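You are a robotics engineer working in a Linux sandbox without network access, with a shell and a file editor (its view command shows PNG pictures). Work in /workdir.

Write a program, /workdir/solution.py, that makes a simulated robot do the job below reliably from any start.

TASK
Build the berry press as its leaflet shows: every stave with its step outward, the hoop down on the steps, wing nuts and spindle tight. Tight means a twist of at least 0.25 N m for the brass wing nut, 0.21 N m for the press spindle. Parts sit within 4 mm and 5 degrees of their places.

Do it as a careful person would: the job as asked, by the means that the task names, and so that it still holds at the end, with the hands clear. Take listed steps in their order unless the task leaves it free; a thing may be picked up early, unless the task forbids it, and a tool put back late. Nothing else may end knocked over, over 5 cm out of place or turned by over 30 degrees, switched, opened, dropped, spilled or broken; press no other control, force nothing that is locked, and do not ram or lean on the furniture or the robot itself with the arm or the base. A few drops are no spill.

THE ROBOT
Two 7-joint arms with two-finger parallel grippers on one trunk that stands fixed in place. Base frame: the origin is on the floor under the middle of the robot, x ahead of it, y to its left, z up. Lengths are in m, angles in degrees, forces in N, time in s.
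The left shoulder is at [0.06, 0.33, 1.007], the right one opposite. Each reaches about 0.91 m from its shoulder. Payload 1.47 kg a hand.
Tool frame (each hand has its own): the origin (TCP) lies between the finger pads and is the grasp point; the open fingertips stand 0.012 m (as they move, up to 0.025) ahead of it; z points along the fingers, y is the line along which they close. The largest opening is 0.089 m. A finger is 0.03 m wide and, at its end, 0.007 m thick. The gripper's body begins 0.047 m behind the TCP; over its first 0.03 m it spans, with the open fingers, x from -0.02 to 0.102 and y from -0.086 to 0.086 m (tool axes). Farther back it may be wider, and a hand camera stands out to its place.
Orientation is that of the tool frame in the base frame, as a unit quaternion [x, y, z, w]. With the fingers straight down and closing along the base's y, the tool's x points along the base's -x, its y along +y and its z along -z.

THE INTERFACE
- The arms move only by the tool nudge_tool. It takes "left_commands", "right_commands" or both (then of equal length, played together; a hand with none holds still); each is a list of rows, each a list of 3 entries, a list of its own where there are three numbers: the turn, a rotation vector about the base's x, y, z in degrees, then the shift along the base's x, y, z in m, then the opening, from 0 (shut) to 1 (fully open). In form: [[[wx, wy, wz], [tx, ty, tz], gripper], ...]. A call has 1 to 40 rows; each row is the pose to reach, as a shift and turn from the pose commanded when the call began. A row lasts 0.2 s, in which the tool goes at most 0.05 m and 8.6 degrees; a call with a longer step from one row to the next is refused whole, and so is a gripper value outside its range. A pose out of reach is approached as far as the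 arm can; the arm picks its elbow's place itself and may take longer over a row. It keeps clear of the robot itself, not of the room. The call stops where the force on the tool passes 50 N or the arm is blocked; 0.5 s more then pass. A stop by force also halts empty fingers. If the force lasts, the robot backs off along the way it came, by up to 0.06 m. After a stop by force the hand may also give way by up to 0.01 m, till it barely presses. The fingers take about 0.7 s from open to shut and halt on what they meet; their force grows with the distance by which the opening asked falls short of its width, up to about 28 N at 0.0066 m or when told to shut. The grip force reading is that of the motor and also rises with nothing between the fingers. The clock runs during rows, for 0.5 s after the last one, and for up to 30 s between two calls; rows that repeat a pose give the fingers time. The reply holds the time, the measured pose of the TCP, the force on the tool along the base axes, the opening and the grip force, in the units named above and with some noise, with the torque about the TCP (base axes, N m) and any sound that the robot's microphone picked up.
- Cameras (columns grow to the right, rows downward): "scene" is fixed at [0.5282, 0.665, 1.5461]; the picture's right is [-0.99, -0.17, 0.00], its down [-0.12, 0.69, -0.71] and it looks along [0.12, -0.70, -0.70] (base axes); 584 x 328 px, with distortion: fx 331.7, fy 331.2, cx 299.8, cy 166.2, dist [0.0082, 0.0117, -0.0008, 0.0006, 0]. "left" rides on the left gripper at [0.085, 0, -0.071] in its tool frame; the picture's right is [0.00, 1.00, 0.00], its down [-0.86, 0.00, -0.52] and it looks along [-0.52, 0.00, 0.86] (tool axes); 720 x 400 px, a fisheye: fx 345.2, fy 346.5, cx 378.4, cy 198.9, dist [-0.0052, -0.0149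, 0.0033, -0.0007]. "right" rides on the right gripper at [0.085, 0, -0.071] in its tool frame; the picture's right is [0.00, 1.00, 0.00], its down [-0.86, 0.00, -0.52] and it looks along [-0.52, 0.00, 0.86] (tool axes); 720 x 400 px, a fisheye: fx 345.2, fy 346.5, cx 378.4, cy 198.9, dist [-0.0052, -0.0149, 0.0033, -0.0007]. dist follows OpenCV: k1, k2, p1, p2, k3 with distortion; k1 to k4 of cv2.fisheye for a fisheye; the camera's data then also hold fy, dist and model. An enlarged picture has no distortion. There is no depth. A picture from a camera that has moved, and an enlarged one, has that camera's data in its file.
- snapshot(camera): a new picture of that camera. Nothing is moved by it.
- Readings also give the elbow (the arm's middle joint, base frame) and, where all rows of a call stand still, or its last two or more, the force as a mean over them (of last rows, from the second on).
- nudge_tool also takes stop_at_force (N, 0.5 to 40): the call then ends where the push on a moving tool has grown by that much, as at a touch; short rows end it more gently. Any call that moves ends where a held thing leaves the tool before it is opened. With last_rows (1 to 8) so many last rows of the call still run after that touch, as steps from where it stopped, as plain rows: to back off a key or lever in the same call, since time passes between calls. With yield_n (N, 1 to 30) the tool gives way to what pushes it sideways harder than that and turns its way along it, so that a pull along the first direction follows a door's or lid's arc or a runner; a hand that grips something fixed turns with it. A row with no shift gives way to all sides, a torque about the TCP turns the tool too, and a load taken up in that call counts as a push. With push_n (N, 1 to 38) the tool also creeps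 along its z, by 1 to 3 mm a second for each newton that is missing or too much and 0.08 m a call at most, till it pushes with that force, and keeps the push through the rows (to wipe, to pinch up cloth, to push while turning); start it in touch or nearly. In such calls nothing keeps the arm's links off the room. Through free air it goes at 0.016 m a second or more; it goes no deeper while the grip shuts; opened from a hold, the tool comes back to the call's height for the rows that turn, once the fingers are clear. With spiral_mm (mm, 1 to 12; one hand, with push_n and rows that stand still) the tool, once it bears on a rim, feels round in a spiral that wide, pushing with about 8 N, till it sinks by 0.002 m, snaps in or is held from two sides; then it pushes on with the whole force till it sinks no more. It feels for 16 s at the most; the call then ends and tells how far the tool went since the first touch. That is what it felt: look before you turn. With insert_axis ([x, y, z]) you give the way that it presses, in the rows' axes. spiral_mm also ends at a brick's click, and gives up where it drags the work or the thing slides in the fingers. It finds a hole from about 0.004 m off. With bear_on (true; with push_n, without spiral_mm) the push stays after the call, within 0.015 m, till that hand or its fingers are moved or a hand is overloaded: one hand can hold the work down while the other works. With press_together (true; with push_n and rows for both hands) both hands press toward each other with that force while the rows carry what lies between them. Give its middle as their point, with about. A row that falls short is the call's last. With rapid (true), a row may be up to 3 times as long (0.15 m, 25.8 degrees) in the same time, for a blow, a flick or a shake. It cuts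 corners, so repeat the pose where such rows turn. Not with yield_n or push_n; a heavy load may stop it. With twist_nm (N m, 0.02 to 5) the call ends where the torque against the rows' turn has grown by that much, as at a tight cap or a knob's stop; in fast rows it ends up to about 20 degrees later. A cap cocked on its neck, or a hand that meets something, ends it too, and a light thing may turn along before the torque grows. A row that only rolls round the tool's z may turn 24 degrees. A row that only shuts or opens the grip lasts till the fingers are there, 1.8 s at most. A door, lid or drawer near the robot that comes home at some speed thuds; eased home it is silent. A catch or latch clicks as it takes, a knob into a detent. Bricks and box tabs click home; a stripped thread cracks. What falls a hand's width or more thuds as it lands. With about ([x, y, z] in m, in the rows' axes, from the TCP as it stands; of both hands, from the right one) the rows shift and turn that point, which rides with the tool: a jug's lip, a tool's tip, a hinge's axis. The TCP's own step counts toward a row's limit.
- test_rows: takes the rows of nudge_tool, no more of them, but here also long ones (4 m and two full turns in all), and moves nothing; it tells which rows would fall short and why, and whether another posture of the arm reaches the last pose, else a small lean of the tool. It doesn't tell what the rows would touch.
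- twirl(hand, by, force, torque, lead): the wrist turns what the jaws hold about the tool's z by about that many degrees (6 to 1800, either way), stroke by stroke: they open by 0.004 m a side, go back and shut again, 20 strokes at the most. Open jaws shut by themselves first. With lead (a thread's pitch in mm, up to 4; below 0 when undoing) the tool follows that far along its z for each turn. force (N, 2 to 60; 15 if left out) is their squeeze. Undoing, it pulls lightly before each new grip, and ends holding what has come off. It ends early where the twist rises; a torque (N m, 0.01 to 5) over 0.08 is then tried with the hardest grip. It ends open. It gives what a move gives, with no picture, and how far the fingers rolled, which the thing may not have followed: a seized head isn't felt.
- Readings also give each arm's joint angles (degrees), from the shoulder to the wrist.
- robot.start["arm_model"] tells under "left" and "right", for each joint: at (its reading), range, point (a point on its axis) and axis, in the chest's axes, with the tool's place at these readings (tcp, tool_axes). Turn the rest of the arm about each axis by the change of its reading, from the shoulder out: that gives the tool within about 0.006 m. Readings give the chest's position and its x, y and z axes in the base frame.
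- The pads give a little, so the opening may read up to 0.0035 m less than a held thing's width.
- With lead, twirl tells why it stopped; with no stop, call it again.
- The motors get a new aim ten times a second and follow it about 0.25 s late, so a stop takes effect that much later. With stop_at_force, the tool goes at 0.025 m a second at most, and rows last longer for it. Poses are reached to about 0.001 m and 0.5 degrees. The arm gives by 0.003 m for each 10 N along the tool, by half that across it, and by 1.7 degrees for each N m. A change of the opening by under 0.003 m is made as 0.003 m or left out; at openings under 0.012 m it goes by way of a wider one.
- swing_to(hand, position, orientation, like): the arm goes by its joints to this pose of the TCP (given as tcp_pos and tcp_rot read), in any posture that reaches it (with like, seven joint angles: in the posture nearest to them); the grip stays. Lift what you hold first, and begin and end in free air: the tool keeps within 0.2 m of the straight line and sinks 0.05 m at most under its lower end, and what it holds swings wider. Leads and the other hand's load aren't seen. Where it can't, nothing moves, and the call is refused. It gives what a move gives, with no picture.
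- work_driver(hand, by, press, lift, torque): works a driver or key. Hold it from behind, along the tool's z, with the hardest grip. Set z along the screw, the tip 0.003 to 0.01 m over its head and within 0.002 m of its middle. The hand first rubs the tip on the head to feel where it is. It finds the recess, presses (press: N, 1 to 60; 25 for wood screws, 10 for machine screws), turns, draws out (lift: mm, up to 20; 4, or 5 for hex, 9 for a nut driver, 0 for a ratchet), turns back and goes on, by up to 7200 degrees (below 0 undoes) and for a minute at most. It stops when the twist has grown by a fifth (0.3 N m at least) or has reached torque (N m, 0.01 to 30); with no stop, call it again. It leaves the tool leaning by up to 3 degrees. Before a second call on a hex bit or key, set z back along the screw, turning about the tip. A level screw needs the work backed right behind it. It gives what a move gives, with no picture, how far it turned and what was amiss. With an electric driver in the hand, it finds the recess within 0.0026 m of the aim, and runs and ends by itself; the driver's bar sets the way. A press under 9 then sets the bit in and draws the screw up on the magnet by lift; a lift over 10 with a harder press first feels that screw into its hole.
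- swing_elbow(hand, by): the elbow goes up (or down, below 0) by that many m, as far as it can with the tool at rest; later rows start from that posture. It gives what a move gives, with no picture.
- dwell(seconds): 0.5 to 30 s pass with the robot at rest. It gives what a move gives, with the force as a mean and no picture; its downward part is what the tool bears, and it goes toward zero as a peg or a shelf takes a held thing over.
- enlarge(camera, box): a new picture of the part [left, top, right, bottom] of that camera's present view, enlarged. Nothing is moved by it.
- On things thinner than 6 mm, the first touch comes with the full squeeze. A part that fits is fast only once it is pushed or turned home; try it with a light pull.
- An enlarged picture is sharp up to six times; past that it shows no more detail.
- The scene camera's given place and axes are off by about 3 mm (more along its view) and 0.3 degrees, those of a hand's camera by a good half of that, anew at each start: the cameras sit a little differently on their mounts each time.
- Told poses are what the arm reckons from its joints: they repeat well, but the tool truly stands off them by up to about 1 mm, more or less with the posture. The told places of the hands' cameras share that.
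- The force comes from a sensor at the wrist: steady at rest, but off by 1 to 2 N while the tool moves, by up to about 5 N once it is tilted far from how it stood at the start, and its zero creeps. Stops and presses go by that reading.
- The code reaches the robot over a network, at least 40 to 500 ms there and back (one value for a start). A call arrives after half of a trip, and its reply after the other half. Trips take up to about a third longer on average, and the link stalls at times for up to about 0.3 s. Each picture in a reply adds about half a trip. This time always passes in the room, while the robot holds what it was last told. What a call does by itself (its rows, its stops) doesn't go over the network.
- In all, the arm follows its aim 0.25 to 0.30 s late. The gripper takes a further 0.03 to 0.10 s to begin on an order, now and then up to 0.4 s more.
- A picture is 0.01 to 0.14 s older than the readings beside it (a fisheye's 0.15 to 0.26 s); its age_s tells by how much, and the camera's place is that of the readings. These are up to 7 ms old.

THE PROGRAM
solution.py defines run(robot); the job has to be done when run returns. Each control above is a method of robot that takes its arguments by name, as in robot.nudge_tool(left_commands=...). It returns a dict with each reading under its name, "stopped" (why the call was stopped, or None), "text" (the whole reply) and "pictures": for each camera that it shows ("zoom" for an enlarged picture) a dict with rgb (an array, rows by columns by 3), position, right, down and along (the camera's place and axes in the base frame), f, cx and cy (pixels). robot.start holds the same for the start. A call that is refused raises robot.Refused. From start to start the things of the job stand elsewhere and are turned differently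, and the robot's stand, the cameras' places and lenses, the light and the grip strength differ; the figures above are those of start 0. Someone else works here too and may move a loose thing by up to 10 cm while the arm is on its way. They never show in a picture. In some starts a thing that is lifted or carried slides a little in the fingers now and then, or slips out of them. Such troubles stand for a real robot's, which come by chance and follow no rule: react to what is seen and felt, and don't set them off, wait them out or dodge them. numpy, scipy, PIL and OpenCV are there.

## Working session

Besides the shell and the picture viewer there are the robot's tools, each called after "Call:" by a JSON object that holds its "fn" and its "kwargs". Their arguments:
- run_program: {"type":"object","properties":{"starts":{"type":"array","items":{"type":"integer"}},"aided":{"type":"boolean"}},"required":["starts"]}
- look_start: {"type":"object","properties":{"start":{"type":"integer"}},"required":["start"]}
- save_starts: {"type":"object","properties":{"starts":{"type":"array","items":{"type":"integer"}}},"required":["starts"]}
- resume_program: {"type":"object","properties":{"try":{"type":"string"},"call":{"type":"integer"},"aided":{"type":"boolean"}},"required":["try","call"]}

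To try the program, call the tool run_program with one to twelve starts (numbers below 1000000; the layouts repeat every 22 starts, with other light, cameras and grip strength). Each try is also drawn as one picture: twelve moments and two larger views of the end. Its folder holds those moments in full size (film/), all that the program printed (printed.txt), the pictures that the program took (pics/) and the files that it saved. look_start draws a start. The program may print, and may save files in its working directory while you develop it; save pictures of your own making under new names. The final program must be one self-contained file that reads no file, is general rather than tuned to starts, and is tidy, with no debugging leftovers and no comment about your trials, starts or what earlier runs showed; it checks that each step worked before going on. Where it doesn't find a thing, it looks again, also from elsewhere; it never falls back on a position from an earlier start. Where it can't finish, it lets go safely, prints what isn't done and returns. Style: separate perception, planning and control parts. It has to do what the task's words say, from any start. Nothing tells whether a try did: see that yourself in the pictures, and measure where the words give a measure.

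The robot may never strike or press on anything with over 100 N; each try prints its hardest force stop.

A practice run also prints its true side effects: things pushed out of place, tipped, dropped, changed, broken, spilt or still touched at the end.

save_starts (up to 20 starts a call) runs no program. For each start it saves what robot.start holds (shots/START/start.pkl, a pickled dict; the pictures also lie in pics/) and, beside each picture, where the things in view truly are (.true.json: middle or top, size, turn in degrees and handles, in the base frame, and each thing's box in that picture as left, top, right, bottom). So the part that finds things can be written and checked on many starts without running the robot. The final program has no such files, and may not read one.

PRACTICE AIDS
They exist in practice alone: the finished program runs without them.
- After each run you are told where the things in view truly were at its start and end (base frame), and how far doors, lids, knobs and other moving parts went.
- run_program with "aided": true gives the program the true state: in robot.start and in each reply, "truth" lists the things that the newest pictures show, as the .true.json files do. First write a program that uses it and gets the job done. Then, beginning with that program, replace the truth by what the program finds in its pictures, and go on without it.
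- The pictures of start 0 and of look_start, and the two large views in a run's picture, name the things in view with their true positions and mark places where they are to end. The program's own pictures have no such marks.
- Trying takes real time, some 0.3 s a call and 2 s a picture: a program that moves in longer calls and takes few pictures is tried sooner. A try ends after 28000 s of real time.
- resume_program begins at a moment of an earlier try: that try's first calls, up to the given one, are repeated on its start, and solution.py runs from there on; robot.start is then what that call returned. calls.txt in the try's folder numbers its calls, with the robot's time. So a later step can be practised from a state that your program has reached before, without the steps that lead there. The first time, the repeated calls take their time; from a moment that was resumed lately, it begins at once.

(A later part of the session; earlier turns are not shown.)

```bash
cd /workdir && wc -l src/* && cat src/30_perception.py src/32_search.py
```

```text
   256 src/10_geometry.py
   183 src/20_kit.py
   280 src/30_perception.py
   305 src/32_search.py
   111 src/40_arm.py
   355 src/42_planner.py
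   201 src/50_control.py
   515 src/60_job.py
  2206 total
# ======================================================================================================================
# Perception
# ======================================================================================================================

class Thing:
    """A shape with the pose at which it is believed to be."""

    def __init__(self, kind, pose, shape=None):
        self.kind, self.pose, self.shape = kind, pose, shape or kind.shape
        self.likeness = 0.0

    def at(self, pose):
        return Thing(self.kind, pose, self.shape)

    @property
    def middle(self):
        return apply(self.pose, self.shape.middle)


class View:
    """An enlarged (undistorted) picture. `mount` corrects the told camera pose; `fingers` hide part of it."""

    def __init__(self, picture, mount, fingers=()):
        self.rgb = picture["rgb"]
        self.told = frame(picture["position"], picture["down"], picture["along"])
        self.pose = self.told @ mount
        self.focal = picture["f"]
        self.centre = np.array([picture["cx"], picture["cy"]]) - 0.5
        self.fingers = list(fingers)
        smooth = cv2.GaussianBlur(self.rgb.astype(np.float32), (0, 0), 0.8)
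        self.tone = np.log(smooth + 0.25 * smooth.mean() + 1)

    @property
    def eye(self):
        return self.pose[:3, 3]

    def clear(self):
        """1 where the picture is not taken up by the fingers, else 0."""
        return self.beside(self.fingers, 4)

    def beside(self, things, margin):
        """1 where the picture is more than `margin` pixels away from the things, else 0."""
        mask = np.ones(self.rgb.shape[:2], np.uint8)
        for thing in things:
            for solid in thing.shape.solids:
                corners = apply(thing.pose, solid.corners)
                if ((corners - self.eye) @ self.pose[:3, 2]).min() > 10 * MM:
                    cv2.fillConvexPoly(mask, cv2.convexHull(self.project(corners).astype(np.int32)), 0)
        return cv2.erode(mask, None, iterations=margin)

    def hues(self):
        """Logarithmic lightness against the whole picture, and redness and yellowness against the grey fingers."""
        red, green, blue = cv2.split(np.log(cv2.blur(self.rgb, (3, 3)).astype(np.float32) + 8))
        light, redness, yellowness = (red + green) / 2, red - green, green - blue
        grey = cv2.dilate(self.clear, None, iterations=14) == 0
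        return light - np.median(light[self.clear > 0]), redness - np.median(redness[grey]), yellowness - np.median(yellowness[grey])

    def colours(self):
        """For each colour of the kit, how much each pixel looks like it, in per cent."""
        light, redness, yellowness = self.hues()
        brass = ramp(yellowness - redness, 0.25, 0.45) * ramp(redness, -0.22, -0.14)
        shares = {"red": ramp(redness - yellowness, 0.06, 0.2), "brass": brass,
                  "wood": ramp(yellowness, 0.08, 0.16) * ramp(redness + yellowness, 0.24, 0.34) * (1 - brass) * ramp(light, -0.9, -0.5),
                  "pale": ramp(light, 0.12, 0.28) * ramp(yellowness, 0.1, 0.18),
                  "steel": ramp(np.abs(redness + 0.05) + np.abs(yellowness + 0.04), 0.29, 0.15) * ramp(light, -0.6, -0.1),
                  "black": ramp(light, -0.1, -0.45) * ramp(np.abs(redness - yellowness), 0.3, 0.15)}
        return {colour: (100 * share).astype(np.uint8) for colour, share in shares.items()}

    def project(self, points):
        local = apply(inverse(self.pose), points)
        return local[..., :2] / np.maximum(local[..., 2:], 1e-3) * self.focal + self.centre

    def covers(self, pixels, border=4):
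        return ((pixels >= border) & (pixels < np.array(self.rgb.shape[1::-1]) - border)).all(-1)

    def hidden(self, points, things, margin=0.7 * MM):
        hidden = np.zeros(len(points), bool)
        middles, radii = np.reshape([thing.middle for thing in things], (-1, 3)), np.array([thing.shape.radius for thing in things])
        for thing in itertools.compress(things, in_line(middles, radii + margin, points, self.eye).any(1)):
            back = inverse(thing.pose)
            hidden |= thing.shape.hides(apply(back, points), apply(back, self.eye), margin)
        return hidden

    def edges_of(self, thing, others):
        """Indices of the thing's edge points that this picture shows."""
        index = thing.shape.outline(apply(inverse(thing.pose), self.eye))
        points = apply(thing.pose, thing.shape.points[index])
        end_on = np.abs((unit(points - self.eye) * (thing.shape.tangents[index] @ thing.pose[:3, :3].T)).sum(1)) > 0.985
        others = [other for other in [*others, *self.fingers] if other is not thing]
        return index[self.covers(self.project(points)) & ~end_on & ~self.hidden(points, others)]


def sample_image(image, pixels):
    pixels = pixels.astype(np.float32)
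    return cv2.remap(image, pixels[..., 0], pixels[..., 1], cv2.INTER_LINEAR, borderMode=cv2.BORDER_REPLICATE)


class EdgeMatch:
    """For each visible edge point of a thing, the strongest picture edges within reach across it."""

    CHOICES = 4
    FAINTEST = 0.022

    def __init__(self, view, thing, others, reach):
        self.view = view
        index = view.edges_of(thing, others)
        self.points = thing.shape.points[index]
        if not len(index):
            return
        points = apply(thing.pose, self.points)
        pixels = view.project(points)
        along = unit(view.project(points + MM * thing.shape.tangents[index] @ thing.pose[:3, :3].T) - pixels)
        self.across = along[:, ::-1] * [1, -1]
        self.scale = view.focal / max(50 * MM, np.median((points - view.eye) @ view.pose[:3, 2]))
        half = int(max(3, reach * self.scale)) + 2
        offsets = np.arange(-half, half + 1.0)
        line = pixels[:, None] + offsets[:, None] * self.across[:, None]
        profile = np.mean([sample_image(view.tone, line + step * along[:, None]) for step in (-3, -1.5, 0, 1.5, 3)], 0)
        slope = norm(profile[:, 2:] - profile[:, :-2], axis=2) / 2
        before, here, after = slope[:, :-2], slope[:, 1:-1], slope[:, 2:]
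        peak = np.where((here > before) & (here >= after) & (here > self.FAINTEST), here, 0)
        place = offsets[2:-2] + 0.5 * (before - after) / np.minimum(before - 2 * here + after, -1e-9)
        best = np.argsort(-peak, axis=1)[:, :self.CHOICES]
        peak = np.take_along_axis(peak, best, 1)
        self.strength = peak / (peak + 0.08)
        self.places = np.where(peak > 0, np.take_along_axis(place, best, 1), 0) + (pixels * self.across).sum(1)[:, None]

    def misses(self, pose, width):
        """Signed distance from each point to its likeliest edge, and how far that edge can be trusted."""
        here = (self.view.project(apply(pose, self.points)) * self.across).sum(1)
        miss = (self.places - here[:, None]) / self.scale
        trust = self.strength * np.exp(-0.5 * (miss / max(width, 0.7 / self.scale)) ** 2)
        best = np.arange(len(miss)), trust.argmax(1)
        return miss[best], trust[best]

    def gradient(self, pose):
        """The points in the base frame, and the direction in which moving each lessens its miss."""
        points = apply(pose, self.points)
        local = apply(inverse(self.view.pose), points)
        sideways = np.column_stack([self.across, -(self.across * local[:, :2]).sum(1) / local[:, 2]])
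        return points, sideways * (self.view.focal / self.scale / local[:, 2:]) @ self.view.pose[:3, :3].T


def match_edges(thing, views, others, reach):
    matches = [EdgeMatch(view, thing, others, reach) for view in views]
    return [match for match in matches if len(match.points)]


def agreement(thing, views, others=(), width=0.5 * MM):
    """How well the pictures bear out the thing's edges, from 0 to 1."""
    trust = [match.misses(thing.pose, width)[1] for match in match_edges(thing, views, others, 3 * width)]
    return float(np.minimum(np.concatenate(trust) / 0.5, 1).mean()) if sum(map(len, trust)) > 15 else 0.0


def fit_pose(thing, views, others=(), reach=4 * MM, slack=(10, 10, 10, 10, 10, 10), pivot=None, finest=0.25 * MM):
    """Moves the thing till its edges lie on those in the pictures; returns their agreement.

    `slack` tells how far it may be off: in millimetres along, then in degrees about, the axes of the pivot.
    """
    pivot = shift(thing.middle) if pivot is None else pivot
    start = inverse(pivot) @ thing.pose
    stiffness = np.diag(1 / np.concatenate([np.array(slack[:3]) * MM, np.radians(slack[3:])]) ** 2)
    change = np.zeros(6)
    width = reach / 2
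    while True:
        matches = match_edges(thing, views, others, 2.5 * width)
        for _ in range(6):
            curvature, pull = stiffness.copy(), -stiffness @ change
            for match in matches:
                miss, trust = match.misses(thing.pose, width)
                points, gradient = match.gradient(thing.pose)
                lever = np.cross(points - apply(pivot, change[:3]), gradient)
                jacobian = np.hstack([gradient @ pivot[:3, :3], lever @ pivot[:3, :3]])
                weighted = jacobian.T * trust / (4 * width) ** 2
                curvature += weighted @ jacobian
                pull += weighted @ miss
            change += np.linalg.solve(curvature, pull)
            thing.pose = pivot @ shift(change[:3]) @ turn(np.degrees(change[3:])) @ start
        if width <= finest * 1.01:
            return agreement(thing, views, others)
        width = max(finest, width / 2)


def best_fit(thing, poses, views, others, slack, pivot=None):
    """Fits the thing from the most promising of many poses; returns its agreement with the pictures."""
    others = [other for other in others if other is not thing]
    trials = sorted(map(thing.at, poses), key=lambda trial: -agreement(trial, views, others, 1.5 * MM))[:4]
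    scores = [fit_pose(trial, views, others, 4 * MM, slack, pivot) for trial in trials]
    thing.pose = trials[np.argmax(scores)].pose
    return max(scores)


def refit(thing, views, others):
    """Corrects the pose of a thing at rest; returns its agreement with the pictures."""
    pose = lifted(thing.pose, max(0, TABLE - apply(thing.pose, thing.shape.corners)[:, 2].min()))
    rolls = np.arange(-12, 13, 4) if thing.kind.period else np.zeros(1)
    if abs(pose[2, 2]) > 0.9995:
        return best_fit(thing, [pose @ turn(Z * roll) for roll in rolls], views, others, (4, 4, 0.5, 0.2, 0.2, 4))
    pitched = [displaced(pose, pitch * np.cross(Z, pose[:3, 2]), 0) for pitch in (0, -4, 4)]
    best_fit(thing, [pose @ turn(2 * Z * roll) for pose in pitched for roll in rolls], views, others, (4, 4, 1.5, 5, 5, 5))
    return settle(thing, views, others)


def settle(thing, views, others):
    """Lays a thing on the table or the board in one of its rests, if that fits about as well; returns its agreement."""
    score, pivot, poses = agreement(thing, views, others), shift(thing.middle), []
    laid, others = thing.at(thing.pose), [other for other in others if other is not thing]
    sight, foot = min((view.eye - thing.middle for view in views), key=norm), [[*thing.middle[:2], TABLE + BOARD_TOP / 2]]
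    top = TABLE + BOARD_TOP * any(other.kind is BOARD and other.shape.contains(apply(inverse(other.pose), foot)) for other in others)
    for rest, twin in itertools.product(thing.kind.rests, thing.kind.twins):
        up = thing.pose[:3, :3] @ (rest @ twin)[2, :3]
        pose = pivot @ turn(unit(np.cross(up, Z)) * angle_between(up, Z)) @ inverse(pivot) @ thing.pose
        gap = apply(pose, thing.shape.corners)[:, 2].min() - top
        if up[2] > 0.6 and abs(gap) < 12 * MM:
            poses += [shift(-sight / sight[2] * gap) @ pose, lifted(pose, -gap)]
    rival = best_fit(laid, poses, views, others, (4, 4, 0.1, 0.1, 0.1, 4)) if poses else 0
    if rival > 0.85 * score and not overlaps(laid, others):
        thing.pose = laid.pose
    return max(score, rival)


def pinched(shape, hold):
    """A pose in the tool frame, shifted so that the pads meet the shape evenly, and the width between them."""
    x, y, z = apply(hold, shape.skin).T
    y = y[(np.abs(x) < 15 * MM) & (np.abs(z) < 24 * MM) & (np.abs(y) < 30 * MM)]
    return (shift(-Y * (y.min() + y.max()) / 2) @ hold, np.ptp(y)) if len(y) else (hold, np.inf)


def fit_held(thing, tool, opening, views, others):
    """Corrects the pose of a thing between the fingers, in which it may have slid or swung; returns its agreement."""
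    pads, hold = shift(Z * 0.015), inverse(tool) @ thing.pose
    score = fit_pose(thing, views, others, 3 * MM, (0.5, 0.3, 2, 0.3, 1, 0.3), tool @ pads)
    if min(agreement(thing, [view], others) for view in views) > 0.75:
        return score
    slides = [length * unit(-tool[2, :3] * [1, 0, 1]) + X * aside for length, aside, _ in box(range(-6, 34, 3), (-4, 0, 4), [0]) * MM]
    swings = [*(Y * angle for angle in (0, -30, -18, -10, -4, 4, 10, 18, 30)), X * 6, X * -6]
    holds = [pinched(thing.shape, pads @ turn(swing) @ shift(slide) @ inverse(pads) @ hold) for slide in slides for swing in swings]
    poses = [thing.pose, *(tool @ hold for hold, width in holds if abs(width - opening) < 6.5 * MM)]
    moved = thing.at(thing.pose)
    rival = best_fit(moved, poses, views, [other for other in others if other is not thing], (3, 2, 3, 3, 5, 1), tool @ pads)
    if rival > score + 0.05:
        thing.pose, score = moved.pose, rival
    return score


def fit_seated(thing, place, leeway, views, others):
    """Finds a thing that has settled in its place or up to `leeway` above it, maybe turned; returns its agreement."""
    base = frame(place[:3, 3], thing.pose[:3, 1], Z)
    yaws = range(0, 180, 12) if thing.kind in THREADS else [0]
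    poses = [lifted(base, height) @ turn(Z * yaw) for height in np.arange(0, leeway, 4 * MM) for yaw in yaws]
    if thing.kind is HOOP:
        poses += [lifted(base, 1.3 * MM * lean) @ turn(bearing(angle) * lean) for lean in (4, 8) for angle in range(0, 360, 45)]
    lean = 0.4 if thing.kind in THREADS else 1
    return best_fit(thing, poses, views, others, (0.6, 0.6, 2, lean, lean, 6), place)


def align(view, landmark, others):
    """Corrects the pose of a view so that it shows a landmark where that is known to be; returns their agreement."""
    seen = landmark.at(landmark.pose)
    poses = [shift(view.pose[:3, :3] @ offset) @ landmark.pose for offset in box((-3, 0, 3), (-3, 0, 3), [0]) * MM]
    score = best_fit(seen, poses, [view], [other for other in others if other is not landmark], (3, 3, 0.5, 0.1, 0.1, 0.2),
                     frame(landmark.middle, view.pose[:3, 1], view.pose[:3, 2]))
    view.pose = landmark.pose @ inverse(seen.pose) @ view.pose
    return score


def camera_mount(views):
< truncated lines 280-329 >
... self.views:
            flatten = functools.partial(self.patch.flattened, view, z=TABLE + level * self.LAYER)
            seen = cv2.erode(flatten(view.clear), None, iterations=2)[::2, ::2]
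            total += np.array([cv2.dilate(image, None)[::2, ::2] * seen for image in measure(view, flatten)])
            count += seen.astype(np.float32)
        return np.pad(total / count, ((0, 0), (self.BORDER,) * 2, (self.BORDER,) * 2))

    def _edges(self, level):
        def directed(view, flatten):
            tone = flatten(view.tone)
            dx, dy = (cv2.Sobel(tone, cv2.CV_32F, *order, scale=1 / 8) for order in ((0, 1), (1, 0)))
            doubled = [cv2.transform(product, np.ones((1, 3))) for product in (dx * dx - dy * dy, 2 * dx * dy)]
            power = cv2.magnitude(*doubled)
            direction = np.rint(cv2.phase(*doubled) * self.DIRECTIONS / (2 * np.pi)).astype(np.uint8) % self.DIRECTIONS
            strength = power / (power + 0.04 ** 2)
            return [strength * (direction == k) for k in range(self.DIRECTIONS)]

        if level not in self.layers:
            edges = self._mean(directed, level)
            edges = np.maximum(edges, 0.7 * np.maximum(np.roll(edges, 1, 0), np.roll(edges, -1, 0)))
            self.layers[level] = np.rint(100 * edges - 60 * edges.mean(0)).astype(np.int8)
        return self.layers[level]

    def _colour(self, colour, level):
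        return self._mean(lambda view, flatten: [flatten(view.colours[colour]).astype(np.float32)], level)[0].astype(np.int8)

    def _levels(self, points, coarseness=1):
        return np.rint((points[:, 2] - TABLE) / self.LAYER / coarseness).astype(int) * coarseness

    def _slide(self, images, points, yaw):
        rows, columns = np.array(self.patch.size) // 2
        total = np.zeros((rows, columns), np.int16)
        for image, (row, column, _) in zip(images, np.rint(apply(turn(Z * yaw), points) / (2 * MM)).astype(int) + self.BORDER):
            total += image[row:row + rows, column:column + columns]
        return total / np.float32(100 * len(points))

    def guesses(self, kind, rest, count):
        """The likeliest poses, with scores, of a part that rests in the given way."""
        shape = kind.shape
        index = shape.outline(apply(inverse(rest), [0.003, 0.002, 3]))
        index = index[np.abs(shape.tangents[index] @ rest[2, :3]) < 0.7]
        index = np.random.default_rng(0).permutation(index)[:90]
        points, normals = apply(rest, shape.points[index]), heading(rest[:3, :3] @ shape.tangents[index].T) + 90
        edges = [self._edges(level) for level in self._levels(points)]
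        colour_layer = functools.cache(self._colour)
        paint = [([colour_layer(colour, level) for level in self._levels(apply(rest, dots), 2)], apply(rest, dots))
                 for colour, dots in kind.paint]
        period = kind.period if abs(rest[2, 2]) > 0.99 else 360
        best, best_yaw = np.zeros((2, *np.array(self.patch.size) // 2), np.float32)
        for yaw in np.linspace(0, period, int(np.radians(period) * norm(points[:, :2], axis=1).max() / (5 * MM)) + 1, endpoint=False):
            directions = np.rint((normals + yaw) * self.DIRECTIONS / 180).astype(int) % self.DIRECTIONS
            score = self._slide([layer[direction] for layer, direction in zip(edges, directions)], points, yaw)
            for images, dots in paint:
                score *= self._slide(images, dots, yaw)
            best_yaw[score > best] = yaw
            best = np.maximum(best, score)
        peaks = np.argwhere((best == cv2.dilate(best, np.ones((7, 7)))) & (best > 0.03) & self.on_table)
        peaks = peaks[np.argsort(-best[tuple(peaks.T)])[:count]]
        return [(best[tuple(peak)], shift([*self.patch.low + 2 * MM * peak, 0]) @ turn(Z * best_yaw[tuple(peak)]) @ rest) for peak in peaks]

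    def find(self, kind, others, count=1, rests=None, heights=(0,)):
        """Up to `count` parts of a kind that are none of the other things, the surest first."""
        guesses = [guess for rest in rests or kind.rests for height in heights for guess in self.guesses(kind, lifted(rest, height), count + 5)]
        things = []
        for _, pose in sorted(guesses, key=lambda guess: -guess[0]):
            thing = Thing(kind, pose)
            rivals = sum(norm((thing.middle - other.middle)[:2]) < 20 * MM for other in things)
            if len(things) < 4 * count + 12 and rivals < 4 and not overlaps(thing, others):
                things.append(thing)
        for thing in things:
            lean = 0.1 if thing.pose[2, 2] > 0.999 else 8
            fit_pose(thing, self.views, others, slack=(5, 5, 4, lean, lean, 8), finest=0.5 * MM)
            if lean > 1:
                settle(thing, self.views, others)
            thing.likeness = likeness(thing, self.views, others)
        found = distinct(things)
        for seed in range(2 * (not rests and kind in PARTS_LIST and kind is not PAN)):
            if sum(thing.likeness > SURE for thing in found) < count:
                found = distinct(thing if thing.likeness > SURE else tumbled(thing, self.views, others, seed) for thing in found[:count + 4])
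        return [thing for thing in found if thing.likeness > LEAST_LIKENESS][:count]


LEAST_LIKENESS, SURE = 0.33, 0.55
LEAST_AGREEMENT = 0.5
WORK_AREA = (0.44, -0.6), (1.0, 0.52)


def surest_first(things):
    return sorted(things, key=lambda thing: -thing.likeness)


def distinct(things):
    """The things, the surest first, without those that overlap a surer one."""
    kept = []
    for thing in surest_first(things):
        if not overlaps(thing, kept):
            kept.append(thing)
    return kept


def overlaps(thing, others):
    """Whether a good part of the thing would lie inside the others."""
    points = apply(thing.pose, np.vstack([dots for _, dots in thing.kind.paint]))
    return any((other.shape.distance(apply(inverse(other.pose), points)) < 0).mean() > 0.3
               or other.kind is thing.kind and norm((other.middle - thing.middle)[:2]) < 14 * MM
               for other in others if other is not thing)


def likeness(thing, views, others):
    """How well the views bear out both the edges and the colours of a thing, from 0 to 1."""
    others = [other for other in others if other is not thing]
    shares = []
    for colour, points in thing.kind.paint:
        points, samples = apply(thing.pose, points), [[0]]
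        for view in views:
            pixels = view.project(points)
            pixels = np.rint(pixels[view.covers(pixels) & ~view.hidden(points, [*others, *view.fingers])]).astype(int)
            samples.append(view.colours[colour][pixels[:, 1], pixels[:, 0]])
        shares.append(np.concatenate(samples).mean())
    return agreement(thing, views, others, 0.7 * MM) * min(1, min(shares) / 80)


def tumbled(thing, views, others, seed):
    """The best fit for a thing that may lean on something in any attitude; its colours narrow the attitudes down."""
    def colouring(attitudes, middles):
        shares = 1
        for (colour, dots), view in itertools.product(thing.kind.paint, views):
            points = (dots - thing.shape.middle) @ attitudes.transpose(0, 2, 1) + middles[:, None]
            shares *= 1 + sample_image(view.colours[colour], view.project(points)).mean(1) / 100
        return shares

    views = [view for view in views if view.covers(view.project(thing.middle))]
    chance, poses = np.random.default_rng(seed), []
    for attitude in Rotation.from_quat(chance.normal(size=(150, 4))).as_matrix():
        middle = thing.middle
        for spread in (1, 0.5, 0.25, 0.15):
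            attitudes = Rotation.from_rotvec(chance.normal(0, 20 * spread, (150, 3)), degrees=True).as_matrix() @ attitude
            middles = middle + chance.normal(0, 5 * MM * spread, (150, 3))
            k = np.argmax(colouring(attitudes, middles))
            attitude, middle = attitudes[k], middles[k]
        poses.append(frame(middle - attitude @ thing.shape.middle, attitude[:, 1], attitude[:, 2]))
    trials = [thing.at(thing.pose) for _ in range(3)]
    for k, trial in enumerate(trials):
        best_fit(trial, poses[k::3], views, others, (5, 5, 5, 15, 15, 15))
        trial.likeness = likeness(trial, views, others)
    return surest_first([thing, *(trial for trial in trials if not overlaps(trial, others))])[0]


class Ground:
    """Where the table is, and how high the things on it stand that are no part of the kit."""

    PATCH = Patch((0.3, -0.75), (1.1, 0.65), 4 * MM)

    def __init__(self, views, things):
        seen, bare, foreign, white = np.zeros((4, *self.PATCH.size))
        kit = np.zeros(self.PATCH.size, np.uint8)
        for thing in things:
            kit[self.PATCH.cells(thing.middle)] = 1
        kit = self._filled(cv2.convexHull(cv2.findNonZero(kit)))
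        for view in views:
            visible = self.PATCH.flattened(view, view.clear * view.beside(things, 9), TABLE) > 0
            hues = self.PATCH.flattened(view, cv2.blur(cv2.merge(view.hues()), (5, 5)), TABLE)
            if (visible & kit).any():
                light, redness, yellowness = cv2.split(hues - np.median(hues[visible & kit], 0))
                seen += visible
                bare += visible & (np.hypot(redness, yellowness) < 0.1) & (light > -0.9) & (light < 0.25)
                foreign += visible & ((np.hypot(redness, yellowness) > 0.2) | (light > 0.55))
                white += visible & (light > 0.25) & (redness + yellowness < -0.2)
        wood = cv2.morphologyEx(((bare > 0.6 * seen) | kit).astype(np.uint8), cv2.MORPH_OPEN, disc(5))
        labels = cv2.connectedComponents(wood)[1]
        corners = cv2.boxPoints(cv2.minAreaRect(cv2.findNonZero(wood * (labels == np.bincount(labels[kit]).argmax()))))
        table = self._filled(np.rint(corners).astype(np.int32))
        self.inland = cv2.distanceTransform(table.astype(np.uint8), cv2.DIST_L2, 5) * self.PATCH.cell
        blots = cv2.connectedComponents(cv2.morphologyEx((bare < 0.2 * seen).astype(np.uint8) * table, cv2.MORPH_OPEN, disc(2)))[1]
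        large = np.bincount(blots.ravel())[blots] * self.PATCH.cell ** 2 > 0.015
        clutter = (np.isin(blots, blots[foreign > 0.6 * seen]) | large) & (blots > 0)
        sheets = cv2.morphologyEx((white > 0.7 * seen).astype(np.uint8), cv2.MORPH_OPEN, disc(1))
        sheets = cv2.morphologyEx(cv2.morphologyEx(sheets, cv2.MORPH_CLOSE, disc(10)), cv2.MORPH_OPEN, np.ones((2, 15)))
        self.heights = TABLE + np.maximum(0.025 * clutter, self._leaning(sheets * cv2.dilate(table.astype(np.uint8), disc(8))))

    def _filled(self, corners):
        return cv2.fillConvexPoly(np.zeros(self.PATCH.size, np.uint8), corners, 1) > 0

    def _leaning(self, sheets):
        """Heights of leaflets that stand on their near edges and lean away from the robot."""
        behind = np.cumsum(np.maximum.accumulate(sheets * (self.PATCH.points(0)[..., 0] > 0.65)), 0) * self.PATCH.cell
        return np.minimum(2.5 * behind, 0.27)

    def from_edge(self, points):
        """How far inside the table's edge the outermost of the points lies."""
        return self.inland[self.PATCH.cells(np.asarray(points))].min()


def staves_in(rack, views, others):
    """The staves that stand in a rack, each turned the way that its step shows."""
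    staves = [Thing(STAVE, levelled(rack.pose) @ shift(slot)) for slot in RACK_SLOTS]
    for stave in staves * 2:
        around = [other for other in [*others, rack, *staves] if other is not stave]
        ways = [Thing(STAVE, stave.pose @ turn(Z * angle)) for angle in (0, 180)]
        for way in ways:
            fit_pose(way, views, around, 2 * MM, (1, 1, 0.5, 0.3, 0.3, 1), finest=0.5 * MM)
            way.likeness = likeness(way, views, around)
        best = surest_first(ways)[0]
        stave.pose, stave.likeness = best.pose, best.likeness
    return staves


def find_kit(views):
    """The things of the kit that overhead views show."""
    search, things = Search(views, *WORK_AREA), []
    for kind in (PAN, HOOP, PLATE, BEAM):
        things += search.find(kind, things, rests=kind.rests[:1])
    racks = [(rack, staves_in(rack, views, things)) for rack in search.find(RACK, things, 3)]
    for rack, staves in sorted(racks, key=lambda pair: -sum(stave.likeness for stave in pair[1]))[:2]:
        things += [rack, *(stave for stave in staves if stave.likeness > LEAST_LIKENESS)]
    things += search.find(BOARD, things)
    things += search.find(TUBE, things, 2, TUBE.rests[:1], [BOARD_TOP])
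    things += search.find(SPINDLE, things, heights=[0, 0.7 * BOARD_TOP])
    things += search.find(NUT, things, 2, heights=[0, BOARD_TOP])
    for kind, count in missing_from(things).items():
        things += search.find(kind, things, count, heights=[0, BOARD_TOP])
    return things


def missing_from(things):
    short = {kind: count - sum(thing.kind is kind for thing in things) for kind, count in PARTS_LIST.items()}
    return {kind: count for kind, count in short.items() if count > 0}


def well_shown(thing, views, others):
    """Whether one of the views would show most of a thing."""
    return any(len(view.edges_of(thing, others)) > 0.6 * len(thing.shape.outline(apply(inverse(thing.pose), view.eye))) for view in views)


def track(search, movable, things, wanted):
    """Brings the wanted thing, and the other movable ones that a search's views show, up to date."""
    views, doubtful = search.views, []
    for thing in sorted(movable, key=lambda thing: thing.kind in PARTS_LIST):
        if thing is not wanted and not well_shown(thing, views, things):
            continue
        before = thing.pose
        thing.likeness = max(2 * refit(thing, views, things) - 0.9, likeness(thing, views, things))
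        if thing.likeness < LEAST_LIKENESS:
            thing.pose = before
        if thing.kind not in PARTS_LIST:
            if thing.likeness < LEAST_LIKENESS:
                adopt(thing, search.find(thing.kind, [other for other in things if other is not thing]))
            for rider in (other for other in movable if other.kind in PARTS_LIST):
                if thing.shape.distance(apply(inverse(before) @ rider.pose, rider.shape.corners)).min() < 2 * MM:
                    rider.pose = thing.pose @ inverse(before) @ rider.pose
        elif thing.likeness < SURE:
            doubtful.append(thing)
    sure = [thing for thing in things if thing not in doubtful]
    for thing in surest_first(doubtful):
        if thing is wanted or thing.likeness < LEAST_LIKENESS:
            adopt(thing, search.find(thing.kind, sure, rests=thing.kind.rests[:1], heights=[0, BOARD_TOP]))
            adopt(thing, search.find(thing.kind, sure, heights=[0, BOARD_TOP, RACK_TOP, PAN_TOP]))
        sure.append(thing)


def adopt(thing, finds):
    """Gives a thing the pose of a find that is clearly more like it."""
    for find in finds:
        if find.likeness > max(thing.likeness, LEAST_LIKENESS) + 0.1:
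            thing.pose, thing.likeness = find.pose, find.likeness
```

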